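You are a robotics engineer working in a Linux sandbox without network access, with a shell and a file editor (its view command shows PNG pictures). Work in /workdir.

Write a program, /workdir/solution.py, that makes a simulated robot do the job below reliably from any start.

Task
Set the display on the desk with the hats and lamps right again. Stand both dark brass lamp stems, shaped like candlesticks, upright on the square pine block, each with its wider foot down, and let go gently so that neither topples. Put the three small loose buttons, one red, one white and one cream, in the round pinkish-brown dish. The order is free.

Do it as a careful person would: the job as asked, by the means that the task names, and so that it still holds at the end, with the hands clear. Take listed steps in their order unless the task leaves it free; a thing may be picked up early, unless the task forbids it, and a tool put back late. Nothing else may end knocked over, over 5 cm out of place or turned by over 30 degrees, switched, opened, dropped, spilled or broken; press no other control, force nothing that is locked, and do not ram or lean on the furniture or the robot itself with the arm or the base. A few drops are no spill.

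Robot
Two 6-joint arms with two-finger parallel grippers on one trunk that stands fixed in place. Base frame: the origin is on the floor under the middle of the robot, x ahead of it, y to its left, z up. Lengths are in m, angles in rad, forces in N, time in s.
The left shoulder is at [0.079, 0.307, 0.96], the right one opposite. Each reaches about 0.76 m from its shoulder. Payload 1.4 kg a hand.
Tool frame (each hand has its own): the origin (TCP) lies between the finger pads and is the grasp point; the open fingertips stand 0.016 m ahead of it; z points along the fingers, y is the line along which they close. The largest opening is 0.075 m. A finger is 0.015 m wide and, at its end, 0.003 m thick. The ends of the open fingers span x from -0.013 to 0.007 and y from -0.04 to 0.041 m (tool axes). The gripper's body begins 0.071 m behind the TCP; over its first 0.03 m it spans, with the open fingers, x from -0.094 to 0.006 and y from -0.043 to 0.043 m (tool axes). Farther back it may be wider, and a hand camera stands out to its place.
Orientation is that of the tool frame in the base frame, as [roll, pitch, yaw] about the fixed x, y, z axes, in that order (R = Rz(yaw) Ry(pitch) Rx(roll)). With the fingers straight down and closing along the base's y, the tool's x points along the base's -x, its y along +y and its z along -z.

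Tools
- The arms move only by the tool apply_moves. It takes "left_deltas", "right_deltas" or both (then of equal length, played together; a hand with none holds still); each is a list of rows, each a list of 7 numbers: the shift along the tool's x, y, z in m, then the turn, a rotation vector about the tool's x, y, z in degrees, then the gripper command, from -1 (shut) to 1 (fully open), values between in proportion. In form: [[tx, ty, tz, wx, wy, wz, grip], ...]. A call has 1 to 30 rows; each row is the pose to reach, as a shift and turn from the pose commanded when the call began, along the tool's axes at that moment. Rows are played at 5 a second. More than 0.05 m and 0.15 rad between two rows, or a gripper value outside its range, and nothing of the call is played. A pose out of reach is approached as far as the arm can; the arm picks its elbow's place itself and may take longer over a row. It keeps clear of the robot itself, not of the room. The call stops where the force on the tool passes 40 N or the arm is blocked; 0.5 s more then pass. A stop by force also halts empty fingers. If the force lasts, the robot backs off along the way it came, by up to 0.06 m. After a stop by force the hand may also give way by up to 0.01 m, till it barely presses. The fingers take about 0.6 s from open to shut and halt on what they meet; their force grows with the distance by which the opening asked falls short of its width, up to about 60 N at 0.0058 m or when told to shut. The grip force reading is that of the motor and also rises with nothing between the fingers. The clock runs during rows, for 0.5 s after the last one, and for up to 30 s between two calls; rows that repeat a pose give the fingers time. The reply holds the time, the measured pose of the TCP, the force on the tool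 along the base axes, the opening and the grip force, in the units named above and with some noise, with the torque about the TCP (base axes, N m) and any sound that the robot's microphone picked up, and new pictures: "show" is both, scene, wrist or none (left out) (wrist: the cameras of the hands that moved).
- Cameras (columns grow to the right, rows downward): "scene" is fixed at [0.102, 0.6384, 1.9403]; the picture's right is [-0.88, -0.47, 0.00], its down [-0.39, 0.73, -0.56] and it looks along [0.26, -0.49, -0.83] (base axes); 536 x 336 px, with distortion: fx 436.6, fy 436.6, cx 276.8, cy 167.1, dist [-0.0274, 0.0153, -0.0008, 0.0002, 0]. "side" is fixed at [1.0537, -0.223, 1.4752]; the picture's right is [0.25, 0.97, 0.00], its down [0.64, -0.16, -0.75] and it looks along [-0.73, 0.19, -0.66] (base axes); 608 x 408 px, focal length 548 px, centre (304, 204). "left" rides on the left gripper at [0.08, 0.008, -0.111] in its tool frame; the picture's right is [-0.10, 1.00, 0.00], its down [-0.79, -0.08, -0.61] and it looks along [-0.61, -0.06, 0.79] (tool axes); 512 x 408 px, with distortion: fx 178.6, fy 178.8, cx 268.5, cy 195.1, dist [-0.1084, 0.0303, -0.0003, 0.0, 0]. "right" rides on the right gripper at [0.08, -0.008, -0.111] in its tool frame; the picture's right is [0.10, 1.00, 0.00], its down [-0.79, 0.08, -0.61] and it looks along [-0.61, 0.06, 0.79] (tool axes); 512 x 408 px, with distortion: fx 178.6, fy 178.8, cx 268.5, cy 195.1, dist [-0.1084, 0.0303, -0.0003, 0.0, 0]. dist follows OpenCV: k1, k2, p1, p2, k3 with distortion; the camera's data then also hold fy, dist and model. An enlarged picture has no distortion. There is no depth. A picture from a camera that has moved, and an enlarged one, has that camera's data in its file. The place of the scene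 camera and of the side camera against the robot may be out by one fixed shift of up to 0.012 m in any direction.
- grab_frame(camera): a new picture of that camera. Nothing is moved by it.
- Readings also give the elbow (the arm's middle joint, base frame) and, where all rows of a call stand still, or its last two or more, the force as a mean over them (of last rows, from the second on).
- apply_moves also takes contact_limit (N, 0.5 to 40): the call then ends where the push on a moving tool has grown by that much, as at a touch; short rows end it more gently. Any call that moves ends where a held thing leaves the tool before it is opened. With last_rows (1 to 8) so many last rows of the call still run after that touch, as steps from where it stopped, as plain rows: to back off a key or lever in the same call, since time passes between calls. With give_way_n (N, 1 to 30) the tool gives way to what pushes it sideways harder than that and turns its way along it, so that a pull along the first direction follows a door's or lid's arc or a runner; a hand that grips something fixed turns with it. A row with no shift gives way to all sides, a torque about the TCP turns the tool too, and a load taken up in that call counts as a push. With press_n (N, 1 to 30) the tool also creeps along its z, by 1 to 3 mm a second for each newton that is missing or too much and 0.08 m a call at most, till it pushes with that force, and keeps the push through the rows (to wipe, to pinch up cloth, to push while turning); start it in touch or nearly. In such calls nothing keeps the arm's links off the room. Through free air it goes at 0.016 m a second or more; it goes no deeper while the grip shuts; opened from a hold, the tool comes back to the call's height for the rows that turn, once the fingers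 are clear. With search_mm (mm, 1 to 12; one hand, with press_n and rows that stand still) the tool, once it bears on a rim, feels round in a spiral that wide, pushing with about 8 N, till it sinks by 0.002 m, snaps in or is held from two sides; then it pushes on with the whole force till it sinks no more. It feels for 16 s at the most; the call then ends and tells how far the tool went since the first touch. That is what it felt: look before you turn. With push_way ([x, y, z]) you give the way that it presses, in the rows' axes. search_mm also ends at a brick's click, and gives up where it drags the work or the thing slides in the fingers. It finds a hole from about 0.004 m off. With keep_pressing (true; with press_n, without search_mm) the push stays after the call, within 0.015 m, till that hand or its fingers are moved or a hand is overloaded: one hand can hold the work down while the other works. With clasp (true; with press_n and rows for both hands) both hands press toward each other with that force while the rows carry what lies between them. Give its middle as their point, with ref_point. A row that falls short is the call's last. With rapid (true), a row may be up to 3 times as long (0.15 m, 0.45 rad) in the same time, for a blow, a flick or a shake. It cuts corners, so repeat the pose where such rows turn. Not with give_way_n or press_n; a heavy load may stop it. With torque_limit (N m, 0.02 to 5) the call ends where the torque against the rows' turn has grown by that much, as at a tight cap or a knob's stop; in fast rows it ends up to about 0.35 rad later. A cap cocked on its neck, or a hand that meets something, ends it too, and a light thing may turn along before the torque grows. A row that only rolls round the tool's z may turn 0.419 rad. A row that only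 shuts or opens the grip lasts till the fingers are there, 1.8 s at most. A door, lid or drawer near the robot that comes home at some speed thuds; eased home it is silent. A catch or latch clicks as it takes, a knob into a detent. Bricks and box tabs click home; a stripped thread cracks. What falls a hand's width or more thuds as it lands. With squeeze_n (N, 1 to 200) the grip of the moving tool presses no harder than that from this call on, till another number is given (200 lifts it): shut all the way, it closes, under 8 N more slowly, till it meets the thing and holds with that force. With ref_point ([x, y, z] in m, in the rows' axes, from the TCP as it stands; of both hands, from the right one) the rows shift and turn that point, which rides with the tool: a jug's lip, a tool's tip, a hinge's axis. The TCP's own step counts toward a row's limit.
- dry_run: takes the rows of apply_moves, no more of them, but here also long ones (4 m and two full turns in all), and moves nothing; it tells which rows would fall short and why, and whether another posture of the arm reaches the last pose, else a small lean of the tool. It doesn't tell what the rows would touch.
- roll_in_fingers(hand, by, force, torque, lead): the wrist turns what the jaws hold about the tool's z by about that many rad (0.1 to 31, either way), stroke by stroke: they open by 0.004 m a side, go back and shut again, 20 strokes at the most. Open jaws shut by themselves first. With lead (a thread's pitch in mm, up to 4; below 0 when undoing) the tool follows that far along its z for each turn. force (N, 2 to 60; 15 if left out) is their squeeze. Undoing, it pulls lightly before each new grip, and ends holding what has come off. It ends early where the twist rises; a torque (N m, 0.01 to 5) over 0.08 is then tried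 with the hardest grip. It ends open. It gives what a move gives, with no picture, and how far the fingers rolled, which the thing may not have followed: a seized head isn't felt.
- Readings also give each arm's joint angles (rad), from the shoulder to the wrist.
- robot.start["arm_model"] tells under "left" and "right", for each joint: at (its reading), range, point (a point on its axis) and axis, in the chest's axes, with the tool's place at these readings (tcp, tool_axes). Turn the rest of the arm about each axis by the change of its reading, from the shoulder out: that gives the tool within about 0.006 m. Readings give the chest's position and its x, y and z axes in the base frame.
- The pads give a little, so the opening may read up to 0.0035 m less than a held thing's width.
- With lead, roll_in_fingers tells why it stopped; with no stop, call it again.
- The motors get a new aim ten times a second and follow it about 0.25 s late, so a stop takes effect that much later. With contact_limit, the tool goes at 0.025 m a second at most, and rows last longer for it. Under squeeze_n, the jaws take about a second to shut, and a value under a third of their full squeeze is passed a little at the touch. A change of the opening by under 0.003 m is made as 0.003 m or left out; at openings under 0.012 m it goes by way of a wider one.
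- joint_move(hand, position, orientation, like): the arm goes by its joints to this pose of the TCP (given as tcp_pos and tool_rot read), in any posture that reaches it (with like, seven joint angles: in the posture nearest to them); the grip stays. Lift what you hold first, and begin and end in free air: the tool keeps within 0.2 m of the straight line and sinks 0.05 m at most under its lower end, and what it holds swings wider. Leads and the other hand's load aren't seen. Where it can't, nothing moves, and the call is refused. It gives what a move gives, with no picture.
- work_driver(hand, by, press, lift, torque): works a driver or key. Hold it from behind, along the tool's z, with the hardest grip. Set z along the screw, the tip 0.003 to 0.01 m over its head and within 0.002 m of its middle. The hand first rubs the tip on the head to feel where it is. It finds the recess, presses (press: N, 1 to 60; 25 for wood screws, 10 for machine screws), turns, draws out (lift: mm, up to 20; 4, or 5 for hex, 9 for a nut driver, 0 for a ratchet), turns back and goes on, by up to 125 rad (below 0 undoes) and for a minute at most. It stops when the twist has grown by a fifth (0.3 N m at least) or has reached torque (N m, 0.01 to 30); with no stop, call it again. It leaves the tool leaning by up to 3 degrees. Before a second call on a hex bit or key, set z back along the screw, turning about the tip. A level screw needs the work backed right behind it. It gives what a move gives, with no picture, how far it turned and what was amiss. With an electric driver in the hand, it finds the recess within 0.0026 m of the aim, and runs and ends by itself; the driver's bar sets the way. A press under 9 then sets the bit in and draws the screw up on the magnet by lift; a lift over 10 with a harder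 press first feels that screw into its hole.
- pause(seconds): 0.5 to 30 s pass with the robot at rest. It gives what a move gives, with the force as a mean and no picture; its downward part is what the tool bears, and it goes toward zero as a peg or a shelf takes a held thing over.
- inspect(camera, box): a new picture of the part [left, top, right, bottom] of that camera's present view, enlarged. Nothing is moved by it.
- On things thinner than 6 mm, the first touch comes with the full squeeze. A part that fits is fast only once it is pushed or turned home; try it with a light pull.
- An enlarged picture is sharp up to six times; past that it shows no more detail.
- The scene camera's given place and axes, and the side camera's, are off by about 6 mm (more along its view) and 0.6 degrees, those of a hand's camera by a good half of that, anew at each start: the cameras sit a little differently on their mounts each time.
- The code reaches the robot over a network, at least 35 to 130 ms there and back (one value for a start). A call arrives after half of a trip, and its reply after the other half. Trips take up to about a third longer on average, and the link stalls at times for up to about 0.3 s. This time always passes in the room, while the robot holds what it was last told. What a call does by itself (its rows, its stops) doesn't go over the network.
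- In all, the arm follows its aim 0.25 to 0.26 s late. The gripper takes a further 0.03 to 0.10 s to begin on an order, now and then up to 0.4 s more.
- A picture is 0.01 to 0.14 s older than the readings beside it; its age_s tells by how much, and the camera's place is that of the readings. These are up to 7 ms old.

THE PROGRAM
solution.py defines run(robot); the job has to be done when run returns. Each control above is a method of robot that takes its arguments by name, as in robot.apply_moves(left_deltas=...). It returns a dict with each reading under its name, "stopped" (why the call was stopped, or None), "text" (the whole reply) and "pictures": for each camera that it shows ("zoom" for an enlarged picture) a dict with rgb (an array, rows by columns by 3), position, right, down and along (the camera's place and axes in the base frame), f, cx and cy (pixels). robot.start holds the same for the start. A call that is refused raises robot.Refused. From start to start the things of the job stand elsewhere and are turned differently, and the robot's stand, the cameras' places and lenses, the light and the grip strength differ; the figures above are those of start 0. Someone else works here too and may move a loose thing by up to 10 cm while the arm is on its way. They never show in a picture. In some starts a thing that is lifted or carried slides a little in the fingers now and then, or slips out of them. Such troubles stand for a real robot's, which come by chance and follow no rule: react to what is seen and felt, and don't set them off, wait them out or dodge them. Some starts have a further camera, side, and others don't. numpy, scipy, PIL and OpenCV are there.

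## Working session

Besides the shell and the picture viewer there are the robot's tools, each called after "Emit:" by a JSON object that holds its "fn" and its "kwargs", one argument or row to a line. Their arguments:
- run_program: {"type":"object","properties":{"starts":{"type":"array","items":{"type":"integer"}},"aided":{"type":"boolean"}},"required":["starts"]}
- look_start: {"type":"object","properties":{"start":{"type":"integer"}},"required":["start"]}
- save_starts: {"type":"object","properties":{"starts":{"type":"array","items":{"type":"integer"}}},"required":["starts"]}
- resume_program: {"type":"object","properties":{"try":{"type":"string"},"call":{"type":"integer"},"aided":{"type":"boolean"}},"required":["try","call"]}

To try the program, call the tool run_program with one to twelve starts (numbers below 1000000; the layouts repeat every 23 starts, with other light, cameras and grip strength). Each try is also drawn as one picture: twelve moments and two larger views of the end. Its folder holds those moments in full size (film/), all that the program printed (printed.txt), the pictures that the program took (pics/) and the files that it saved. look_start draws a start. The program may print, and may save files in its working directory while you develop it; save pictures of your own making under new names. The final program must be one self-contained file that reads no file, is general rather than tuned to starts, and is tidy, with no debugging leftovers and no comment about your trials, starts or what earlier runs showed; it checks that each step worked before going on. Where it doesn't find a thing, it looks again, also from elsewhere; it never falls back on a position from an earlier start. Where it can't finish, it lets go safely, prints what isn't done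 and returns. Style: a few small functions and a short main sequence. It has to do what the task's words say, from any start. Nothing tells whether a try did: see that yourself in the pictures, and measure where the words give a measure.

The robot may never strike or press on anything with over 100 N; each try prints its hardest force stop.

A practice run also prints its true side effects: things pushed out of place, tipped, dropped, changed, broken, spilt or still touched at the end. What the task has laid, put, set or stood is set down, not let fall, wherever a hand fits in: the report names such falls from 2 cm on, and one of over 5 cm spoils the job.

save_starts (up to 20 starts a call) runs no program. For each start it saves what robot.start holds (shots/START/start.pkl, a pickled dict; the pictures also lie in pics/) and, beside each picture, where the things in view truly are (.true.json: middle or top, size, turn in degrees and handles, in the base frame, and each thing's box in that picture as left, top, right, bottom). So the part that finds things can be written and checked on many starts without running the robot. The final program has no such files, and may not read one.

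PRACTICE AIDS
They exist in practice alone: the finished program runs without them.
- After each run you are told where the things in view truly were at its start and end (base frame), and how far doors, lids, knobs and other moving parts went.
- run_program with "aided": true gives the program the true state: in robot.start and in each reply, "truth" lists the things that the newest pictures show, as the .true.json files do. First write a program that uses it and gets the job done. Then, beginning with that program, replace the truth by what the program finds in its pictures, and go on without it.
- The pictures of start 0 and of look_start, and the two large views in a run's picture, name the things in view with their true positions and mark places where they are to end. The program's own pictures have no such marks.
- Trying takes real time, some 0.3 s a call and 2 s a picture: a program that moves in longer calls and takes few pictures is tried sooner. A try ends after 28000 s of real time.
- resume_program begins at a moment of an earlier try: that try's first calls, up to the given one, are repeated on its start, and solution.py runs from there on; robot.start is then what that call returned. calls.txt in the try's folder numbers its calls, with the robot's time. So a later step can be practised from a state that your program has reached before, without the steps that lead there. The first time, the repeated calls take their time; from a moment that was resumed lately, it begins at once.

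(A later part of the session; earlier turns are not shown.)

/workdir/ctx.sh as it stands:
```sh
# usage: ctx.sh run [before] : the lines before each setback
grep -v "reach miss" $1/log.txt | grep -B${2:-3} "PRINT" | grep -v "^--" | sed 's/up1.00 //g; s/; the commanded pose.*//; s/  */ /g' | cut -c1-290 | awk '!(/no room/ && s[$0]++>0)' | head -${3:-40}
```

```bash
cd /workdir; cat src/c_see.py src/d_map.py
```

```text
# ---------------------------------------------------------------- finding things

def lathe(*profile):
    """The convex pieces of a round thing, from (height, radius) pairs."""
    angles = np.linspace(0, 2 * np.pi, 32, endpoint=False)
    rings = [np.column_stack([r * np.cos(angles), r * np.sin(angles), 0 * angles + z]) for z, r in profile]
    return [np.vstack(pair) for pair in zip(rings, rings[1:])]


SHAPES = {
    "button": lathe((0.0007, 0.0108), (0.0043, 0.0108)),
    "dish": lathe((0.021, 0.0488), (0.022, 0.0495)),  # its rim
    "block": [np.array(list(itertools.product((-0.0645, 0.0645), (-0.0645, 0.0645), (0.001, 0.034))))],
    "stem": lathe((0, 0.0215), (0.006, 0.0215), (0.014, 0.009), (0.052, 0.0078), (0.071, 0.015),
                  (0.09, 0.008), (0.131, 0.0093), (0.14, 0.0168), (0.145, 0.001)),
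}


def tones(colours):
    """Brightness, redness and yellowness on a logarithmic scale."""
    return np.log(colours + 12) @ np.float32([[1 / 3, 3, 0], [1 / 3, -3, 2], [1 / 3, 0, -2]])


def outline(view, kind, frame):
    """Points on a thing's outline (its own frame) and their outward directions in the picture."""
    covered, points, normals = np.zeros_like(view.free), [], []
    for piece in SHAPES[kind]:
        flat = view.pixels(placed(frame, piece))
        order = cv2.convexHull(flat.astype(np.float32), returnPoints=False).ravel()
        cv2.fillConvexPoly(covered, (16 * flat[order]).astype(np.int32), 1, shift=4)
        order = np.append(order, order[0])
        sides = np.diff(flat[order], axis=0)
        run = np.append(0, np.cumsum(np.linalg.norm(sides, axis=1)))
        stops = np.arange(0, run[-1], np.clip(run[-1] / 100, 1.5, 8))
        points.append(np.transpose([np.interp(stops, run, column) for column in piece[order].T]))
        normals.append(unit(sides @ [[0, -1], [1, 0]])[np.searchsorted(run[:-1], stops, "right") - 1])
    points, normals = np.vstack(points), np.vstack(normals)
    outside = view.pixels(placed(frame, points)) + 1.8 * normals
    seen = ndimage.map_coordinates(view.free & ~covered, outside.T[::-1], order=0) > 0
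    return points[seen], normals[seen]


def edges(view, kind, frame, reach):
    """For each outline point: how far off (m) the nearest edge lies, its strength, and
    how the point moves toward it with a shift and turn of the thing."""
    points, normals = outline(view, kind, frame)
    if len(points) < 8:
        return np.zeros((0, 8))
    points = placed(frame, points)
    spots = view.pixels(points)
    slope = ((view.pixels(points[:, None] + 1e-4 * np.eye(3)) - spots[:, None]) * normals[:, None]).sum(2) * 1e4
    scale = np.linalg.norm(slope, axis=1, keepdims=True)
    steps = np.arange(-20, 21) * np.maximum(reach / 8, 0.5 / scale)
    across = (spots[:, None] + (steps * scale)[..., None] * normals[:, None]).astype(np.float32)
    profile = tones(cv2.remap(view.rgb.astype(np.float32), across, None, cv2.INTER_LINEAR, None, cv2.BORDER_REPLICATE))
    change = np.linalg.norm(ndimage.gaussian_filter(profile, (1, 1, 0), order=(0, 1, 0)), axis=2)
    change *= cv2.remap(view.free, across, None, cv2.INTER_NEAREST)
    peaks = change * (change == ndimage.maximum_filter1d(change, 3))
    merit = peaks ** 2 / (peaks ** 2 + 0.04 ** 2) * np.exp(-0.5 * (steps / np.maximum(reach, 1 / scale)) ** 2)
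    offsets = np.take_along_axis(steps, (merit * np.sqrt(peaks)).argmax(axis=1)[:, None], 1)
    return np.column_stack([offsets, merit.max(axis=1), slope / scale, np.cross(points - frame[:3, 3], slope / scale)])


def fitted(views, kind, frame, slack=(0.01, 0.01, 0.004, 0, 0, 0), reach=0.005):
    """The pose near frame in which the thing's outline lies on edges, and the share that does."""
    slack = np.array(slack)
    for width in np.geomspace(reach, 0.001, 6):
        rows = np.vstack([edges(view, kind, frame, width) for view in views])
        if len(rows) < 20:
            return frame, 0.0
        offsets, merit, slopes, change = rows[:, 0], rows[:, 1], rows[:, 2:] * slack, np.zeros(6)
        for _ in range(4):
            weighted = slopes.T * merit * 30 / len(rows) / (width ** 2 + 4 * (offsets - slopes @ change) ** 2)
            change = np.linalg.solve(weighted @ slopes + np.eye(6), weighted @ offsets)
        shift, turn = np.split(change * slack, 2)
        frame = pose(frame[:3, 3] + shift, pose(turn=turn)[:3, :3] @ frame[:3, :3])
    return frame, merit.mean()


def edge_field(image, floor):
    """Edges as complex numbers: their size saturates at 1, their angle is twice the edge's."""
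    along_x, along_y = np.gradient(np.atleast_3d(cv2.GaussianBlur(image, (0, 0), 0.7)), axis=(0, 1))
    field = ((along_x + 1j * along_y) ** 2).sum(axis=2)
    return field / (np.abs(field) + floor ** 2)


def level_grid(height, step):
    x, y = np.meshgrid(np.arange(0.24, 0.86, step), np.arange(-0.62, 0.46, step), indexing="ij")
    return np.stack([x, y, np.full_like(x, height)], axis=-1)


def guesses(views, kind, rests, count):
    """The poses, of those given at x = y = 0, whose outline from above best matches the edges."""
    corners = placed(rests[0], np.vstack(SHAPES[kind]))
    widths = np.hypot(*corners.T[:2])
    grid = level_grid(corners[widths > widths.max() - 1e-4, 2].max(), 0.002)
    field, seen_by = 0, 0.1 * len(views)
    for view in views:
        colours, seen = view.colours(grid)
        seen &= unit(view.camera[:3, 3] - grid)[..., 2] > 0.35
        field, seen_by = field + seen * edge_field(tones(colours), 0.06), seen_by + seen
    scores = []
    for rest in rests:
        shape = np.zeros((111, 111), np.float32)
        for piece in SHAPES[kind]:
            cells = (placed(rest, piece)[:, 1::-1] / 0.002 + 55) * 16
            cv2.fillConvexPoly(shape, cv2.convexHull(cells.astype(np.int32)), 1, shift=4)
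        pattern = edge_field(shape, 1).conj()[::-1, ::-1]
        scores.append(fftconvolve(field / seen_by, pattern / np.abs(pattern).sum(), "same").real)
    best, turn = np.max(scores, axis=0), np.argmax(scores, axis=0)
    peaks = sorted(zip(*np.nonzero(best == ndimage.maximum_filter(best, 11))), key=lambda cell: -best[cell])
    return [pose(grid[cell] * [1, 1, 0]) @ rests[turn[cell]] for cell in peaks[:count]]


def tint(views, kind, frame):
    """The thing's median brightness, redness and yellowness."""
    inner = np.vstack([0.6 * piece + 0.4 * piece.mean(axis=0) for piece in SHAPES[kind]])
    colours = [seen[0][seen[1]] for seen in (view.colours(placed(frame, inner)[None]) for view in views)]
    return np.median(tones(np.vstack([*colours, np.zeros(3)])), axis=0)


@dataclass(eq=False)
class Thing:
    kind: str
    frame: np.ndarray
    merit: float = 0.0  # the share of its outline that lies on edges in the pictures
    seen: bool = True

    @property
    def points(self):
        return placed(self.frame, SKINS[self.kind])


SKINS = {kind: skin(pieces) for kind, pieces in SHAPES.items()}
SKINS["dish"] = SKINS["dish"][np.hypot(*SKINS["dish"].T[:2]) > 0.047]
COUNTS = {"block": 1, "dish": 1, "stem": 2, "button": 3}


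def has_its_colour(views, thing):
    bright, red, yellow = tint(views, thing.kind, thing.frame)
    return {"button": red > 1.8 or (bright > 4.3 and red < 0.55), "stem": yellow > 0.25}.get(thing.kind, True)


def find(views, kind, height=DESK, lying=False):
    """The things of a kind that rest at about this height, the surest first."""
    rests, sway = [np.eye(4)], (0, 0, 0)
    if kind == "block":
        rests, sway = spins(3)[:30], (0, 0, 0.05)
    if lying:
        rests, sway = spins(5) @ pose([-0.07, 0, 0.0215], [0, 1.607, 0]), (0.1, 0.1, 0.1)
    found = [Thing(kind, *fitted(views, kind, guess, (0.01, 0.01, 0.01, *sway)))
             for guess in guesses(views, kind, pose(height * UP) @ rests, COUNTS[kind] + 3)]
    return surest([thing for thing in found if thing.merit > 0.45 and has_its_colour(views, thing)])


def surest(things):
    """The things by falling merit, without those that lie where a surer one does."""
    kept = []
    for thing in sorted(things, key=lambda thing: -thing.merit):
        if all(np.linalg.norm((thing.points - other.points).mean(axis=0)) > 0.018 for other in kept):
            kept.append(thing)
    return kept


def level(arms, views, things):
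    """Lift and tilt the arms' common frame so that these things stand at the desk's height."""
    feet = np.array([thing.frame[:3, 3] for thing in things])
    middle = feet.mean(axis=0)
    moments = (feet - middle).T @ (feet - middle)
    slope = np.linalg.solve(moments[:2, :2] + 0.005 * np.eye(2), moments[:2, 2])
    for arm in arms:
        arm.base = pose([*middle[:2], DESK], [-slope[1], slope[0], 0]) @ pose(-middle) @ arm.base
    for view in views:
        view.locate()


def depth_maps(views):
    """A camera pose and a depth picture (0 where unknown) for each good stereo pair."""
    matcher = cv2.StereoSGBM_create(0, 160, 5, 300, 2400, disp12MaxDiff=1, uniquenessRatio=8,
                                    speckleWindowSize=100, speckleRange=2, mode=cv2.STEREO_SGBM_MODE_HH)
    columns, rows = np.meshgrid(np.arange(620), np.arange(400))
    rays = np.dstack([columns, rows, np.ones(rows.shape)]) @ np.linalg.inv(STEREO_LENS).T
    for pair in itertools.permutations(views, 2):
        origin, base = pair[0].camera[:3, 3], gap(pair[0].camera, pair[1].camera)[0]
        down = np.cross(unit([0.55, -0.1, DESK + 0.1] - origin), unit(base))
        if 0.04 < np.linalg.norm(base) < 0.18 and np.linalg.norm(down) > 0.7:
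            axes = unit(np.array([base, down, np.cross(base, down)]))
            (one, seen), (other, also) = (view.colours(view.camera[:3, 3] + rays @ axes) for view in pair)
            shift = matcher.compute(*(np.sqrt(255 * image).astype(np.uint8) for image in (one, other))) / 16
            seen &= (shift > 1) & np.take_along_axis(also, (columns - 1 - shift).astype(int).clip(0), 1)
            yield pose(origin, axes.T), np.float32(seen * STEREO_LENS[0, 0] * np.linalg.norm(base) / shift.clip(1))


STEREO_LENS = np.array([[200, 0, 360], [0, 200, 200], [0, 0, 1]])


def fixtures(views, things, cell=0.006):
    """Points, apart from these things, that many depth pictures find filled and few see through."""
    grid = np.stack(np.mgrid[0.2:0.86:cell, -0.62:0.46:cell, DESK + 0.02:1.22:cell], axis=-1)
    flat, filled, free = np.float32(grid.reshape(len(grid), -1, 3)), 0, 0
    for camera, depths in depth_maps(views):
        local = cv2.transform(flat, STEREO_LENS @ np.linalg.inv(camera)[:3])
        seen = cv2.remap(depths, local[..., :2] / local[..., 2:].clip(1e-3), None, cv2.INTER_NEAREST)
        beyond = np.where(seen > 0, seen - local[..., 2], -1)
        filled, free = filled + (np.abs(beyond + 0.012) < 0.012), free + (beyond > 0)
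    share = ndimage.gaussian_filter((filled / (filled + free + 4)).reshape(grid.shape[:3]), 0.7)
    solid = share > 0.35
    for thing in things:
        solid[solid] = KDTree(thing.points).query(grid[solid], distance_upper_bound=0.02)[0] > 0.018
    lumps = ndimage.label(solid)[0]
    return grid[solid & (np.bincount(lumps.ravel())[lumps] > 150)]
```

```bash
cd /workdir; cat src/e_plan.py
```

```text
# ---------------------------------------------------------------- the desk and ways over it

# Where the right hand looks from (the left one mirrored): x, y, z, heading, tilt, roll.
LOOKOUTS = [(0.33, -0.22, 1.04, 0, 15, 0), (0.40, -0.20, 1.03, -10, 15, 0), (0.42, -0.12, 1.00, -40, 12, 0),
            (0.36, -0.12, 1.12, 20, 30, 0), (0.42, -0.03, 0.98, 10, 15, 0), (0.40, 0.04, 1.03, -10, 38, 0),
            (0.42, -0.02, 0.99, 35, 70, 0), (0.33, -0.08, 0.99, 70, 25, 0), (0.42, -0.15, 1.02, -5, 55, -30),
            (0.30, -0.15, 1.02, 20, 20, 30)]
DETOURS = (np.random.default_rng(0).normal([-0.3, 0, 0.7], 0.7, (600, 3)).T * np.linspace(0, 0.15, 600)).T


RISES = {"block": [0], "dish": [0], "stem": [0, 0.015, 0.035], "button": [0, 0.015, 0.035]}
OPENINGS = {"stem": 0.068, "button": 0.038}
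STRIDES = {"stem": 0.04, "button": 0.015}
HOSTS = {"stem": "block", "button": "dish"}


class Desk:
    """What is known of the desk: the things of the job, and all else as obstacles."""

    def __init__(self, robot):
        self.arms = [Arm(robot, side) for side in ("right", "left")]
        self.things, self.fixtures = [], np.zeros((0, 3))
        self.grips_tried = []
        self.blanks = []  # where a thing seemed to be but could not be got at

    def all(self, kind):
        return [thing for thing in self.things if thing.kind == kind]

    def other(self, arm):
        return self.arms[arm is self.arms[0]]

    def laden(self):
        return [arm for arm in self.arms if arm.load]

    def host(self, kind):
        for host in self.all(HOSTS[kind]):
            return host
        raise Setback(f"the {HOSTS[kind]} is not to be seen")

    def is_home(self, thing):
        for host in self.all(HOSTS[thing.kind]):
            local = np.linalg.inv(host.frame) @ thing.frame
            if thing.kind == "button":
                return np.linalg.norm(local[:2, 3]) < 0.035
            return (np.abs(local[:3, 3] - 0.035 * UP) < [0.042, 0.042, 0.01]).all() and local[2, 2] > 0.985
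        return False

    def park(self, arm):
        if not arm.load:
            with contextlib.suppress(Setback):
                self.travel(arm, arm.posture(arm.rest)[0])

    def survey(self, lookouts, attempt):
        """Pictures of the desk from many sides, from other places at each attempt.
        A hand that holds something stays where it is."""
        views, aside = [], pose([0.025 * np.sin(2 * attempt), 0.04 * np.sin(attempt), 0])
        for arm in self.arms:
            self.park(arm)
            views.append(arm.look())
        for arm, mirror in zip(self.arms, (1, -1)):
            for number, (x, y, z, heading, tilt, roll) in enumerate([] if arm.load else lookouts):
                lookout = aside @ hand_pose([x, mirror * y, z], mirror * heading, tilt, mirror * roll)
                choices = np.array([lookout, offset(lookout, up=0.04)])
                for clear in choices[self.room(arm, arm.solve(choices, arm.rest)[0], self.obstacles(arm)) > 0.035][:1]:
                    with contextlib.suppress(Setback):
                        self.travel(arm, clear)
                    views.append(arm.look())
                    if number % 3 == 1:
                        views.append(arm.look(placed(arm.tool, [[0.13, -0.13, 0.2], [-0.16, 0.13, 0.2]])))
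            self.park(arm)
        return views

    def explore(self):
        """Calibrate the arms, find the things and map what stands round them."""
        for attempt in range(3):
            views, self.things = self.survey(LOOKOUTS, -attempt), []
            calibrate(self.arms, views)
            for kinds in (["block"], ["block", "stem", "button"]):
                if found := [thing for kind in kinds for thing in find(views, kind)[:COUNTS[kind]]]:
                    level(self.arms, views, found)
            self.take_stock(views)
            if len(self.things) == sum(COUNTS.values()):
                break
        self.fixtures = fixtures(views, self.things)

    def likelihood(self, thing):
        """Under 1 for a find that rests on neither desk nor block, or where one was sought in vain."""
        lowest = min(thing.frame[:3, 3], *thing.points, key=lambda point: point[2])
        on_block = any(np.abs(placed(np.linalg.inv(block.frame), lowest)).max() < 0.067 for block in self.all("block"))
        afloat = abs(lowest[2] - DESK - 0.035 * on_block) > 0.008
        return 0.75 ** afloat * 0.85 ** sum(distance(thing.frame, blank) < 0.01 for blank in self.blanks)

    def take_stock(self, views):
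        """Note where the things are now. One that is hidden is taken to be where it was last seen."""
        for view, arm in itertools.product(views, self.laden()):
            view.hide(placed(arm.tool, arm.load.points))
        for kind, count in COUNTS.items():
            if kind == "button" and self.laden():
                continue  # too small to be sure of in one hand's pictures
            count -= sum(arm.load.kind == kind for arm in self.laden())
            found = [thing for lying in {False, kind == "stem"} for rise in RISES[kind]
                     for thing in find(views, kind, DESK + rise, lying)]
            for thing in found:
                thing.merit *= self.likelihood(thing)
            hidden = [Thing(kind, old.frame, min(0.9 * old.merit, 0.55), seen=False) for old in self.all(kind)
                      if all(distance(old.frame, new.frame) > 0.015 for new in found)]
            found = surest(found + hidden)[:count]
            self.things = [thing for thing in self.things if thing.kind != kind] + found
            for view, thing in itertools.product(views, found if kind == "stem" else []):
                view.hide(thing.points)

    def obstacles(self, arm, *spared):
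        other = self.other(arm)
        middles = np.vstack([*other.links(other.joints), placed(other.tool, other.body()[::10])])
        return KDTree(np.vstack([self.fixtures, *(middles + 0.05 * way for way in (*np.eye(3), *-np.eye(3))),
                                 *(thing.points for thing in self.things if thing not in spared)]))

    def room(self, arm, joints, obstacles, opening=None, close=False):
        """For each posture, the least distance from the arm and its load to an obstacle.
        For close work it counts the more the nearer a part is to the fingertips."""
        body = arm.body(opening)
        points = placed(arm.posture(joints)[0], body)
        free = obstacles.query(points, distance_upper_bound=0.05)[0]
        reach = np.linalg.norm(body - [0, 0, 0.016], axis=1)
        if close:
            free = np.minimum(free * (1 + 2 * np.exp(-reach / 0.04)),
                              np.where(body[:, 2] < -0.04, points[..., 2] - DESK + 0.005, 1))
        else:
            free = np.minimum(free, points[..., 2] - DESK - 0.005)
        forearm = obstacles.query(arm.links(joints))[0].min(axis=(0, 2)) - 0.042
        return np.minimum(free.min(axis=1), forearm).clip(0, 0.05)

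    def travel(self, arm, target):
        """Bring the hand to a pose by the smallest detour that keeps clear of everything."""
        goal = arm.solve(target[None], arm.rest)[0][0]
        if np.abs(goal - arm.joints).max() < 0.05:
            return
        obstacles, ends = self.obstacles(arm), np.array([arm.joints, goal])
        at_ends = 0.85 * self.room(arm, ends, obstacles)
        seeds = np.tile(np.linspace(*ends, 7)[[1, 5]], (len(DETOURS) // 2, 1))
        stops = arm.solve(np.array([*map(pose, DETOURS)]) @ arm.posture(seeds)[0], seeds)[0]
        best, safest = None, 0.5
        for pair in stops.reshape(-1, 2, 7):
            path = arm.path([*pair, goal])
            away = distance(arm.posture(path)[0][:, None], arm.posture(ends)[0])
            needed = (at_ends + 0.15 * away).min(axis=1).clip(0, 0.03)
            safety = ((self.room(arm, path, obstacles) + 0.003) / (needed + 0.003)).min()
            if safety > safest:
                best, safest = path, safety
            if safety >= 1:
                break
        if best is None:
            raise Setback("no clear way")
        arm.follow(best)

    def withdraw(self, arm):
        """Draw the hand up, an empty one back first, as far as there is room."""
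        steps = [(0.02, 0), (0.04, 0)] if arm.load else [(0, 0.03), (0, 0.08), (0.04, 0.08)]
        stops, reached = arm.solve(np.array([offset(arm.tool, *step) for step in steps]), arm.joints)
        clear = np.minimum.accumulate(reached & (self.room(arm, stops, self.obstacles(arm)) > 0.003))
        arm.follow(arm.path(stops[:max(1, clear.sum())], pace=0.012))

    def rate(self, arm, targets, kind, *spared):
        """How well the arm can get at, back off from and rise from each pose: 1 at best."""
        obstacles, joints, rating = self.obstacles(arm, *spared), arm.rest, np.ones(len(targets))
        for step in STRIDES[kind] * np.array([(0, 0), (1, 0), (0, 1), (0, 2), (1, 2)]):
            joints, reached = arm.solve(offset(targets, *step), joints)
            rating = np.minimum(rating * reached, joints[:, ELBOW])  # a stretched arm is unsteady
            if rating.any():
                room = self.room(arm, joints[rating > 0], obstacles, OPENINGS[kind], close=True)
                rating[rating > 0] = np.minimum(rating[rating > 0], 1 - np.exp((0.002 - room) / 0.012)).clip(0)
        return rating
```

```bash
cd /workdir; cat src/f_job.py; cat dev.py
```

```text
# ---------------------------------------------------------------- the job

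SEATS = {"stem": 0.035, "button": 0.004}
SQUEEZES = {"stem": 40, "button": 15}
WIDTHS = {"stem": (0.014, 0.042), "button": (0.0012, 0.025)}


def holds(thing):
    """Poses of the hand on a thing, each to be spun round its axis, and how much each is liked."""
    if thing.kind == "button":
        return [(pose(turn=[lean, 0, 0]) @ hand_pose([0, 0, 0], 0, tilt) @ pose([0.001 - tilt / 7000, 0, -0.016]),
                 1 - (tilt / 90) ** 2) for tilt in (-35, *range(-40, 50, 10)) for lean in (0, -0.08, 0.08)]
    if thing.frame[2, 2] > 0.9:
        return [(hand_pose([0, 0, 0.14], 0, tilt) @ pose([0.045, 0, 0.04]), 1 - abs(tilt - 50) / 150)
                for tilt in (20, 35, 50, 60, 70)]
    return [(hand_pose([0, 0, 0.071], 0, tilt) @ pose([0, 0, -0.003]), 1) for tilt in (75, -60, -75, -90)]


def spots(desk, kind):
    """Poses, relative to its host, in which a thing may be let go, and how much each is liked."""
    if kind == "stem":
        frames = np.vstack(spins(90)[:, None] @ pose([0.026, 0.026, SEATS[kind] + 0.006]) @ spins(10))
        ahead = (desk.host(kind).frame @ frames)[:, 0, 3]
        return frames, 1 + 2 * (ahead - ahead.max())
    tips = [pose([0, 0, 0.007 * abs(tip)], [0, tip, 0]) for tip in (-1.3, -1, -0.7, -0.35, 0, 0.35)]
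    third = spins(120)[sum(map(desk.is_home, desk.all(kind)))]
    frames = np.vstack(third @ pose([0.013, 0, SEATS[kind] + 0.006]) @ spins(10)[:, None] @ tips)
    return frames, frames[:, 2, 2] ** 0.5


def comfort(arm, targets):
    """Near 1 where the arm reaches straight ahead and the fingers close level and across it."""
    ahead, closing = unit((targets[:, :3, 3] - arm.pivots[0]) * [1, 1, 0]), targets[:, :3, 1]
    return 0.6 + 0.3 * ahead[:, 0] + 0.1 * np.cross(ahead, closing)[:, 2] - 1.5 * np.abs(closing[:, 2])


def best_put(desk, arm, load):
    """The rating of the best spot in which to let go of a load, and that spot."""
    frames, liking = spots(desk, load.kind)
    targets = desk.host(load.kind).frame @ frames @ np.linalg.inv(load.frame)
    rating = desk.rate(arm, targets, load.kind, *desk.all("block" if load.kind == "stem" else "button"))
    rating *= liking * comfort(arm, targets)
    return rating.max(), frames[rating.argmax()]


def best_take(desk, thing):
    """The arm and hold that are best for taking a thing and for putting it in its place.
    The thing's frame is spun to suit the hold."""
    options, frames = [], thing.frame @ spins(5)
    for arm, (hold, liking) in itertools.product(desk.arms, holds(thing)):
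        targets = frames @ hold
        rating = desk.rate(arm, targets, thing.kind, thing) * liking * comfort(arm, targets)
        for tried in desk.grips_tried:
            rating[(distance(targets, tried) < 0.02) & (np.linalg.norm(gap(targets, tried)[1], axis=1) < 0.4)] *= 0.8
        if thing.kind == "stem" and rating.any():
            rating *= best_put(desk, arm, Thing("stem", np.linalg.inv(hold)))[0]
        options.append((rating.max(), arm, hold, frames[rating.argmax()]))
    rating, arm, hold, thing.frame = max(options, key=lambda option: option[0])
    if rating < 0.02:
        raise Setback(f"there is no room to take the {thing.kind}")
    return arm, hold


def sight(arm, thing, slack_in_height=0):
    """Look at a thing closely and note where it is."""
    frame, thing.merit = fitted([arm.look(thing.points)], thing.kind, thing.frame,
                                (0.004, 0.004, slack_in_height, 0, 0, 0))
    if thing.merit < (0.6 if thing.kind == "button" else 0.45):
        raise Setback(f"the {thing.kind} is not seen where it was")
    thing.frame = frame


def check_load(arm):
    """Feel that the load is held and see whether a stem has slid; returns it as it is in the room."""
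    thing, (least, most) = Thing(arm.load.kind, arm.tool @ arm.load.frame), WIDTHS[arm.load.kind]
    if not least < arm.width < most:
        raise Setback(f"the {thing.kind} is not in the fingers")
    if thing.kind == "stem":
        view, slack = arm.look(thing.points - 0.02 * UP), (0.004, 0.004, 0.004, 0.05, 0.05, 0.05)
        frame, merit = max((fitted([view], "stem", pose(-slide * UP) @ thing.frame, slack)
                            for slide in np.arange(0, 0.065, 0.01)), key=lambda fit: fit[1])
        if merit > 0.45 and np.abs(placed(frame, SKINS["stem"]) - thing.points).max() > 0.01:
            thing.frame, arm.load.frame = frame, np.linalg.inv(arm.tool) @ frame
    return thing


def touch_down(arm, rows=6):
    """Sink to a light touch; with a load a little backward, as the relieved wrist swings forward."""
    way = unit(np.array([bool(arm.load), 0, 0]) * -arm.tool[2, 0] - arm.tool[2, :3])
    arm.play(np.zeros((rows, 6)), press_n=2, push_way=way.tolist())


def straddle(arm, button, hold):
    """Stand the fingertips on the desk right beside a button. The touch pushes the soft arm outward."""
    aim = 0.005 * UP - 0.003 * unit((button.frame[:3, 3] - arm.pivots[0]) * [1, 1, 0])
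    for _ in range(4):
        arm.opening = OPENINGS["button"]
        arm.reach(pose(aim) @ button.frame @ hold)
        touch_down(arm, rows=4)
        arm.opening = 0.031
        touch_down(arm, rows=4)
        between = (arm.tool @ np.linalg.inv(hold))[:3, 3]
        button.frame = pose((between[2] - button.frame[2, 3]) * UP) @ button.frame
        sight(arm, button, slack_in_height=0.0003)
        miss = button.frame[:3, 3] - between
        if (np.abs(miss @ button.frame[:3, :2]) < [0.003, 0.005]).all():
            return
        aim += 0.7 * miss
    raise Setback("the fingers do not come to stand beside the button")


def take(desk, thing):
    """Pick a thing up; returns the arm that holds it."""
    desk.blanks.append(thing.frame)
    (arm, hold), stride = best_take(desk, thing), STRIDES[thing.kind]
    desk.park(desk.other(arm))
    arm.grip(OPENINGS[thing.kind])
    desk.grips_tried.append(thing.frame @ hold)
    desk.travel(arm, offset(thing.frame @ hold, stride, 2 * stride))
    sight(arm, thing)
    desk.blanks.pop()
    if thing.kind == "button":
        straddle(arm, thing, hold)
    else:
        arm.reach(offset(thing.frame @ hold, back=0.025), 0.003)
        sight(arm, thing)
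        arm.reach(thing.frame @ hold)
    desk.things.remove(thing)
    arm.load = Thing(thing.kind, np.linalg.inv(hold))
    arm.grip(0, squeeze_n=SQUEEZES[thing.kind])
    arm.reach(offset(thing.frame @ hold, stride), 0.006)
    return arm


def put(desk, arm):
    """Carry what the arm holds to its place, set it down and back off."""
    kind, host = arm.load.kind, desk.host(arm.load.kind)
    check_load(arm)
    rating, spot = best_put(desk, arm, arm.load)
    if rating < 0.02:
        raise Setback(f"there is no room to put the {kind} down")
    desk.travel(arm, offset(host.frame @ spot @ np.linalg.inv(arm.load.frame), STRIDES[kind]))
    sight(arm, host)
    check_load(arm)
    arm.reach(host.frame @ spot @ np.linalg.inv(arm.load.frame), 0.003)
    if kind == "stem":
        touch_down(arm)
    sight(arm, host)
    thing = check_load(arm)
    if not desk.is_home(thing):
        raise Setback(f"the {kind} did not come down in its place")
    thing.frame = pose([*thing.frame[:2, 3], host.frame[2, 3] + SEATS[kind]])
    desk.things.append(thing)
    release(desk, arm)
    sight(arm, thing)


def release(desk, arm):
    """Open the fingers slowly and draw them back."""
    load, arm.load = arm.load, None
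    arm.grip(OPENINGS[load.kind], rows=6)
    desk.withdraw(arm)


def still_carries(arm):
    """Whether the load is in the fingers yet, and has not slid down to stand on the desk."""
    try:
        return check_load(arm).points[:, 2].min() > DESK + 0.008
    except Setback:
        return False


def recover(desk):
    """After a setback, open a hand that has lost its load and bring the hands into free air."""
    for arm in desk.arms:
        with contextlib.suppress(Setback):
            if arm.load and not still_carries(arm):
                release(desk, arm)
            elif desk.room(arm, arm.joints[None], desk.obstacles(arm)) < 0.025:
                desk.withdraw(arm)


def put_back(desk, arm):
    """Set down a load that cannot be delivered, if possible where it was taken from."""
    with contextlib.suppress(Setback):
        desk.travel(arm, offset(desk.grips_tried[-1], STRIDES[arm.load.kind]))
        arm.reach(offset(desk.grips_tried[-1], 0.006), 0.003)
    with contextlib.suppress(Setback):
        touch_down(arm, rows=30)
    with contextlib.suppress(Setback):
        release(desk, arm)
    desk.park(arm)


def strays(desk):
    """The things that are seen out of place: stems first, and those nearest their place first."""
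    return [thing for kind in HOSTS for host in desk.all(HOSTS[kind])
            for thing in sorted(desk.all(kind), key=lambda thing: distance(thing.frame, host.frame))
            if thing.seen and not desk.is_home(thing)]


def undone(desk):
    """What is left to do. A stem has to be seen standing; a button may be hidden in the dish."""
    home = {kind: sum(desk.is_home(thing) for thing in desk.all(kind) if thing.seen or kind == "button")
            for kind in HOSTS}
    return [f"{home[kind]} of {COUNTS[kind]} {kind}s are in place at the {host}"
            for kind, host in HOSTS.items() if home[kind] < COUNTS[kind]]


def run(robot):
    desk = Desk(robot)
    desk.explore()
    for attempt in range(12):
        try:
            for arm in desk.laden():
                put(desk, arm)
            for thing in strays(desk)[::-1 if attempt % 4 == 3 else 1]:
                put(desk, take(desk, thing))
        except Setback as setback:
            print(f"Looking again: {setback}")
            recover(desk)
        desk.take_stock(desk.survey(LOOKOUTS[attempt % 2::2], attempt))
        if not undone(desk):
            return
    for arm in desk.laden():
        put_back(desk, arm)
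    print("Not done: only", " and ".join(undone(desk)))


# ================= development wrapper
import pickle, sys, time, traceback
np.set_printoptions(precision=1, suppress=True, linewidth=220)
_log = open('log.txt', 'w'); _calls = []; _desk = []; _snaps = []
def note(*a): print(*a, file=_log, flush=True)
def _ht(T):
    y=T[:3,1];h=np.arctan2(-y[0],y[1]);f=np.array([np.cos(h),np.sin(h),0])
    return f"h{np.degrees(h):.0f} t{np.degrees(np.arctan2(T[:3,2]@f,-T[2,2])):.1f} l{np.degrees(y[2]):.1f}"
class Rec:
    def __init__(s, r): s.r = r; s.start = r.start; s.Refused = r.Refused
    def __getattr__(s, name):
        def call(**k):
            rep = getattr(s.r, name)(**k); _calls.append((name, k, rep))
            st = [f.name for f in traceback.extract_stack()[:-1] if f.name not in ('play','follow','w','run','<module>','_run_code')][-2:]
            if name == 'dry_run' or 'survey' in [f.name for f in traceback.extract_stack()] and not rep['stopped']: return rep
            side = k.get('camera') or k.get('hand') or ('left' if 'left_deltas' in k else 'right')
            arm = [a for a in _desk[0].arms if a.side == side][0]
            if name == 'apply_moves':
                T = arm.posture(np.array(rep[side + '_joint angles']))[0]
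                note(len(_calls), f"{rep['clock']:.0f}s", '/'.join(st), side[0], len(k[side + '_deltas']), T[:3, 3] * 1000, _ht(T), f"w{rep[side+'_grip_width']*1000:.1f} g{rep[side+'_grip_force']:.0f}", np.round(rep[side + '_contact_force']).astype(int), rep['stopped'] or '')
            elif rep.get('truth'):
                c = [t for t in rep['truth'] if 'stem' in t['name'] or 'button' in t['name']]
                if c:
                    t = min(c, key=lambda t: np.linalg.norm(t['centre'] - arm.tool[:3, 3])); note(len(_calls), '     true', t['name'][-10:], np.array(t['centre']) * 1000, 'tilt', t['tilt'])
            return rep
        return call
def _wrap(name, show, owner=None):
    f = getattr(owner, name) if owner else globals()[name]
    def w(*a, **k):
        t = time.time(); out = f(*a, **k); msg = show(a, out)
        if msg is not None: note('  ', name, msg, f'({time.time()-t:.0f}s)')
        return out
    setattr(owner, name, w) if owner else globals().__setitem__(name, w)
def _snap(d):
    _snaps.append(dict(n=len(_calls), loads=[a.load and (a.load.kind, a.load.frame) for a in d.arms], fixtures=d.fixtures, things=[(t.kind, t.frame) for t in d.things], arms=[(a.errors, a.base) for a in d.arms]))
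_wrap('__init__', lambda a, o: _desk.append(a[0]), Desk)
_wrap('calibrate', lambda a, o: o)
_wrap('take_stock', lambda a, o: _snap(a[0]) or '; '.join(f"{t.kind} {t.frame[:3,3]*1000} up{t.frame[2,2]:.2f} m{t.merit:.2f}" for t in a[0].things), Desk)
_wrap('best_take', lambda a, o: _snap(a[0]) or f"{a[1].kind} {o[0].side} {(a[1].frame@o[1])[:3,3]*1000} {_ht(a[1].frame@o[1])} rate {a[0].rate(o[0], (a[1].frame@o[1])[None], a[1].kind, a[1])[0]:.2f}")
_wrap('fitted', lambda a, o: f"{a[1]} shift {(o[0]-a[2])[:3,3]*1000} turn {np.degrees(gap(a[2],o[0])[1])} m{o[1]:.2f}" if sys._getframe(2).f_code.co_name == 'sight' else None)
_wrap('check_load', lambda a, o: f"{o.frame[:3,3]*1000} up{o.frame[2,2]:.3f} in hand {a[0].load.frame[:3,3]*1000}" if o.kind == 'stem' else None)
_wrap('straddle', lambda a, o: f"{(np.linalg.inv(a[0].tool@np.linalg.inv(a[2]))@a[1].frame)[:3,3]*1000}")
_wrap('best_put', lambda a, o: (_snap(a[0]) or f'{o[0]:.2f}') if a[1].load else None)
_wrap('reach', lambda a, o: f"miss {gap(a[1],a[0].tool)[0]*1000} {np.degrees(gap(a[1],a[0].tool)[1])}", Arm)
_run = run
_print = print
def print(*a, **k):
    _print(*a, **k)
    if not k: note('PRINT', *a)
def run(robot):
    t = time.time()
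    try: _run(Rec(robot))
    except Exception: print(traceback.format_exc()[-700:])
    _snap(_desk[0]); note('real', time.time() - t)
    pickle.dump((robot.start, _calls, _snaps), open('log.pkl', 'wb'))
```

```bash
cd /workdir; sh ctx.sh runs/010_start1 8 70
```

```text
117 222s straddle/touch_down r 4 [ 513. -188.4 775.9] h-5 t30.5 l-0.1 w38.0 g0 [-2 0 2] 
118 224s straddle/touch_down r 4 [ 513.2 -188.3 775.1] h-5 t30.7 l0.2 w31.0 g0 [1 1 6] 
119 true ite button [ 508. -199. 762.] tilt 0
 fitted button shift [ 3. -2.4 -0. ] turn [0. 0. 0.] m0.95 (0s)
 straddle [ 1.6 -1.3 -0. ] (15s)
120 226s take/grip r 3 [ 515.9 -187.9 775.7] h-5 t31.5 l0.2 w19.7 g14 [-2 -1 2] 
121 226s take/reach r 2 [ 509.8 -189.8 776. ] h-5 t29.4 l-0.5 w19.7 g14 [-4 0 1] 
122 228s take/reach r 2 [ 509.8 -190.9 778.1] h-5 t28.8 l-0.4 w19.7 g14 [-1 0 -2] 
PRINT Looking again: the right hand is held up
170 340s put/reach r 2 [470.7 -86.5 787.7] h20 t30.6 l-0.0 w20.8 g13 [ 0 -1 3] 
171 341s put/reach r 2 [469.4 -88.3 784.2] h20 t30.0 l-0.1 w20.8 g14 [-3 -2 2] 
172 true ite button [470. -96. 773.] tilt 20
 fitted dish shift [ 1.4 -0.3 0. ] turn [0. 0. 0.] m0.86 (0s)
173 343s release/grip r 8 [469.4 -88.3 784.2] h20 t30.0 l-0.1 w37.6 g0 [ 0 -1 2] 
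174 346s release/withdraw r 13 [ 427.3 -103.1 880.4] h20 t28.7 l-0.3 w37.6 g0 [ 0 -1 -3] 
175 true ite button [471. -96. 766.] tilt 0
 fitted button shift [2.3 0.9 0. ] turn [0. 0. 0.] m0.90 (0s)
PRINT Looking again: there is no room to take the button
211 440s straddle/reach r 2 [ 563.3 -149.3 782.2] h40 t29.5 l-4.1 w37.6 g0 [-4 -2 1] 
212 441s straddle/reach r 2 [ 570.1 -148.8 778.6] h40 t30.5 l-5.0 w37.6 g0 [-3 -2 1] 
213 442s straddle/reach r 2 [ 569.7 -148.4 778.2] h40 t30.6 l-4.9 w37.6 g0 [1 0 0] 
214 443s straddle/reach r 2 [ 568.1 -148. 778.1] h40 t30.2 l-4.8 w37.6 g0 [-3 -2 0] 
215 444s straddle/touch_down r 4 [ 567.9 -148. 777.6] h40 t30.2 l-4.8 w37.6 g0 [-1 0 5] 
216 445s straddle/touch_down r 4 [ 567.1 -146.5 776.6] h40 t30.1 l-4.6 w31.8 g0 [-2 0 5] 
217 true red button [ 564. -161. 762.] tilt 0
 fitted button shift [ 2.4 1.4 -0. ] turn [0. 0. 0.] m0.57 (0s)
PRINT Looking again: the button is not seen where it was
257 559s straddle/touch_down r 4 [ 495. -309.7 775.4] h90 t-35.0 l0.4 w37.8 g0 [-5 -1 3] 
258 560s straddle/touch_down r 4 [ 496.4 -309.6 775.2] h90 t-35.5 l-0.0 w31.6 g0 [-2 0 5] 
259 true eam button [ 486. -322. 762.] tilt 0
 fitted button shift [0.7 0.5 0. ] turn [0. 0. 0.] m0.90 (0s)
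 straddle [ 0.6 -2.3 0. ] (16s)
260 562s take/grip r 3 [ 496.7 -310.4 775.4] h91 t-36.5 l-0.1 w19.6 g14 [1 1 2] 
261 564s take/reach r 2 [ 495.8 -310.9 775.4] h90 t-35.7 l0.4 w19.6 g14 [-3 0 0] 
262 564s take/reach r 2 [ 495.1 -309.2 776.6] h90 t-34.9 l0.9 w19.6 g14 [ 2 2 -3] 
PRINT Looking again: the right hand is held up
297 655s straddle/reach r 4 [ 557.8 -149. 786.1] h15 t39.4 l-4.3 w37.7 g0 [-4 -1 2] 
298 656s straddle/reach r 2 [ 566. -147.2 779.1] h15 t39.9 l-4.5 w37.7 g0 [-5 -1 1] 
299 656s straddle/reach r 2 [ 570.2 -147.9 779.3] h15 t40.3 l-4.7 w37.7 g0 [-4 -1 2] 
300 658s straddle/reach r 2 [ 571.7 -147.9 780.2] h15 t40.7 l-4.8 w37.7 g0 [-3 -1 2] 
301 659s straddle/touch_down r 4 [ 571. -148.1 777.7] h15 t40.5 l-4.8 w37.6 g0 [-4 -1 4] 
302 661s straddle/touch_down r 4 [ 572. -147.2 776.4] h15 t40.9 l-4.5 w31.4 g0 [-7 -2 4] 
303 true red button [ 564. -161. 762.] tilt 0
 fitted button shift [ 4. -0.2 -0. ] turn [0. 0. 0.] m0.52 (0s)
PRINT Looking again: the button is not seen where it was
361 813s straddle/touch_down r 4 [ 566.9 -150.1 775.8] h-25 t40.2 l0.5 w38.4 g0 [-1 0 3] 
362 815s straddle/touch_down r 4 [ 566.2 -150.5 775.2] h-25 t40.1 l0.3 w32.8 g0 [-1 1 5] 
363 true red button [ 562. -164. 762.] tilt 0
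 fitted button shift [ 2.4 -3.3 -0. ] turn [0. 0. 0.] m0.95 (0s)
 straddle [ 2.5 -1.7 -0. ] (38s)
364 817s take/grip r 3 [ 567.2 -151. 775.3] h-25 t40.4 l0.3 w19.4 g16 [-2 0 5] 
365 818s take/reach r 2 [ 567.4 -150.9 775.8] h-25 t40.5 l0.3 w19.4 g15 [-1 0 1] 
366 819s take/reach r 2 [ 563.5 -154.3 777. ] h-25 t38.7 l-0.9 w19.4 g15 [ 7 3 -2] 
PRINT Looking again: the right hand is held up
402 908s straddle/reach r 4 [ 560.2 -156.5 788.7] h45 t19.9 l-4.7 w37.4 g0 [-3 -1 1] 
403 909s straddle/reach r 2 [ 561.2 -154.5 778.4] h45 t19.5 l-4.5 w37.4 g0 [-5 -2 2] 
404 910s straddle/reach r 2 [ 565.8 -152.2 778.2] h45 t20.5 l-4.6 w37.4 g0 [-7 -2 1] 
405 911s straddle/reach r 2 [ 565.5 -152.3 777.7] h45 t20.5 l-4.6 w37.4 g0 [4 0 2] 
406 912s straddle/touch_down r 4 [ 565.4 -152.3 778. ] h45 t20.5 l-4.6 w37.4 g0 [5 1 5] 
407 914s straddle/touch_down r 4 [ 565.5 -151.6 778.3] h45 t20.7 l-4.5 w31.8 g0 [1 0 5] 
408 true red button [ 558. -167. 762.] tilt 0
 fitted button shift [-1.1 -1.2 -0.1] turn [0. 0. 0.] m0.52 (0s)
PRINT Looking again: the button is not seen where it was
448 1011s straddle/touch_down r 4 [ 492.1 -310.9 777. ] h115 t-30.2 l4.8 w37.7 g0 [-5 -1 5] 
449 1012s straddle/touch_down r 4 [ 494.3 -309.7 776.6] h115 t-31.0 l4.5 w31.4 g0 [-4 0 4] 
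450 true eam button [ 483. -323. 762.] tilt 0
 fitted button shift [ 0.5 -0.6 -0. ] turn [0. 0. 0.] m0.93 (0s)
 straddle [-0.7 -1.4 -0. ] (14s)
451 1014s take/grip r 3 [ 496.8 -310. 776.3] h115 t-31.1 l4.0 w20.9 g17 [-2 1 4] 
452 1015s take/reach r 2 [ 494.6 -312.3 777.2] h115 t-30.8 l4.9 w20.9 g16 [ 0 1 -1] 
```

```bash
cd /workdir; for s in 6 8 14 18 19 16 12; do echo == $s; grep PRINT runs/010_start$s/log.txt | cut -c1-150 | uniq -c; done; sh ctx.sh runs/010_start8 6 60
```

```text
== 6
      2 PRINT Looking again: the fingers do not come to stand beside the button
      2 PRINT Looking again: the right hand is held up
== 8
      1 PRINT Looking again: the button is not seen where it was
      3 PRINT Looking again: the right hand is held up
      1 PRINT Looking again: the fingers do not come to stand beside the button
      1 PRINT Looking again: the block is not seen where it was
      1 PRINT Looking again: the right hand is held up
== 14
      2 PRINT Looking again: the right hand is held up
      1 PRINT Looking again: the fingers do not come to stand beside the button
      1 PRINT Looking again: the right hand is held up
      2 PRINT Looking again: no clear way
      1 PRINT Looking again: the right hand is held up
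      1 PRINT Looking again: there is no room to take the button
      3 PRINT Looking again: the right hand is held up
== 18
      1 PRINT Looking again: the left hand is held up
      1 PRINT Looking again: the block is not seen where it was
      3 PRINT Looking again: the right hand is held up
== 19
      1 PRINT Looking again: the right hand is held up
      1 PRINT Looking again: the button is not seen where it was
      1 PRINT Looking again: the right hand is held up
      1 PRINT Looking again: the button is not seen where it was
      2 PRINT Looking again: the right hand is held up
      1 PRINT Looking again: stopped in row 13 (right hand): the force on the tool passed its limit at 40 N (the readings are from after the stop); the comman
== 16
      1 PRINT Looking again: stopped in row 6 (left hand): the held thing left the tool; the commanded pose is now the measured one
      2 PRINT Looking again: there is no room to take the stem
      1 PRINT Looking again: the right hand is held up
      3 PRINT Looking again: there is no room to take the stem
      1 PRINT Looking again: the right hand is held up
      3 PRINT Looking again: there is no room to take the stem
      1 PRINT Looking again: the right hand is held up
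      1 PRINT Not done: only 1 of 2 stems are in place at the block and 1 of 3 buttons are in place at the dish
== 12
      1 PRINT Looking again: the right hand is held up
      1 PRINT Looking again: the fingers do not come to stand beside the button
      1 PRINT Looking again: the button is not in the fingers
      2 PRINT Looking again: the right hand is held up
134 258s straddle/reach r 3 [ 429.5 -242.9 785.7] h20 t-0.2 l0.2 w37.9 g0 [-1 0 2] 
135 260s straddle/reach r 2 [ 429.2 -242.8 780.5] h20 t0.0 l0.1 w37.9 g0 [-1 0 0] 
136 261s straddle/touch_down r 4 [ 429.4 -242.7 773.3] h20 t0.1 l0.1 w37.9 g0 [-1 0 2] 
137 262s straddle/touch_down r 4 [ 429.8 -242.5 773.2] h20 t0.2 l-0.0 w32.3 g0 [2 0 4] 
138 true eam button [ 432. -163. 762.] tilt 0
 fitted button shift [-1.1 2. -0. ] turn [0. 0. 0.] m0.26 (0s)
PRINT Looking again: the button is not seen where it was
178 true eam button [ 432. -163. 762.] tilt 0
 fitted button shift [-0.5 0.9 0. ] turn [0. 0. 0.] m0.93 (0s)
 straddle [-1. 0.1 -0. ] (14s)
179 372s take/grip r 3 [ 424. -174.1 774. ] h-100 t-10.5 l0.1 w20.1 g16 [-1 -1 5] 
180 373s take/reach r 2 [ 423.7 -174.2 774.6] h-100 t-10.4 l0.1 w20.1 g16 [ 0 -2 -1] 
181 374s take/reach r 2 [ 415. -174.1 776.3] h-100 t-9.3 l-2.1 w20.1 g16 [ 0 0 -2] 
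PRINT Looking again: the right hand is held up
258 true ite button [ 548. -349. 762.] tilt 0
 fitted button shift [0. 0.1 0. ] turn [0. 0. 0.] m0.91 (0s)
 straddle [-1.1 -0.8 0. ] (13s)
259 539s take/grip r 3 [ 536.2 -357.9 775. ] h120 t-31.1 l-0.4 w19.5 g12 [-5 -1 4] 
260 540s take/reach r 2 [ 533.1 -359.3 776.1] h120 t-30.6 l0.6 w19.5 g12 [-2 0 0] 
261 541s take/reach r 2 [ 530.8 -359.3 776.6] h120 t-29.7 l1.5 w19.5 g12 [ 0 0 -2] 
PRINT Looking again: the right hand is held up
312 675s straddle/touch_down r 4 [ 536.2 -366. 775.8] h-65 t40.4 l0.5 w37.9 g0 [-1 -1 2] 
313 676s straddle/touch_down r 4 [ 537.8 -366. 773.3] h-65 t40.9 l0.7 w32.5 g0 [-3 1 5] 
314 true ite button [ 543. -350. 762.] tilt 0
 fitted button shift [ 0.1 2.9 -0. ] turn [0. 0. 0.] m0.97 (0s)
315 677s straddle/reach r 2 [ 539.4 -363.7 773.7] h-65 t41.5 l1.2 w37.5 g0 [3 0 3] 
316 678s straddle/reach r 2 [ 537.6 -363.2 774.3] h-66 t41.5 l1.3 w37.5 g0 [ 6 -1 1] 
PRINT Looking again: the right hand is held up
375 811s straddle/reach r 2 [ 527.8 -357.2 774.7] h-65 t40.0 l-0.4 w38.2 g1 [ 3 -1 -2] 
376 812s straddle/reach r 2 [ 524.4 -354.4 775.1] h-65 t38.7 l-0.9 w38.2 g0 [-1 -1 -1] 
377 813s straddle/touch_down r 4 [ 524.5 -354.4 774.3] h-65 t38.7 l-0.9 w38.1 g0 [-3 -2 2] 
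378 815s straddle/touch_down r 4 [ 526. -352.4 773.5] h-65 t38.9 l-0.7 w31.9 g0 [-4 -1 5] 
379 true ite button [ 543. -350. 762.] tilt 0
 fitted button shift [ 0.4 0.8 -0. ] turn [0. 0. 0.] m0.97 (0s)
PRINT Looking again: the fingers do not come to stand beside the button
426 true brass stem [384. 28. 904.] tilt 1
 check_load [376.7 15.1 833.9] up1.000 in hand [62.2 0. 50. ] (1s)
 best_put 0.91 (1s)
427 938s put/travel r 7 [362.6 -69.6 925.7] h34 t50.3 l0.8 w33.9 g34 [ 3 2 -1] 
428 true brass stem [368. -56. 918.] tilt 1
 fitted block shift [ 0.6 -1. 0. ] turn [0. 0. 0.] m0.39 (0s)
PRINT Looking again: the block is not seen where it was
463 true ite button [ 543. -350. 762.] tilt 0
 fitted button shift [-0.5 -0.2 0. ] turn [0. 0. 0.] m0.89 (0s)
 straddle [0.6 0.4 0. ] (12s)
464 1002s take/grip r 3 [ 531.7 -360.7 774.8] h120 t-31.4 l-0.5 w19.6 g13 [-2 1 4] 
465 1003s take/reach r 2 [ 531.2 -360.2 775.2] h120 t-30.8 l-0.3 w19.5 g14 [-1 1 1] 
466 1004s take/reach r 2 [ 523.8 -361.6 776. ] h120 t-29.2 l1.6 w19.5 g14 [ 0 0 -1] 
PRINT Looking again: the right hand is held up
```

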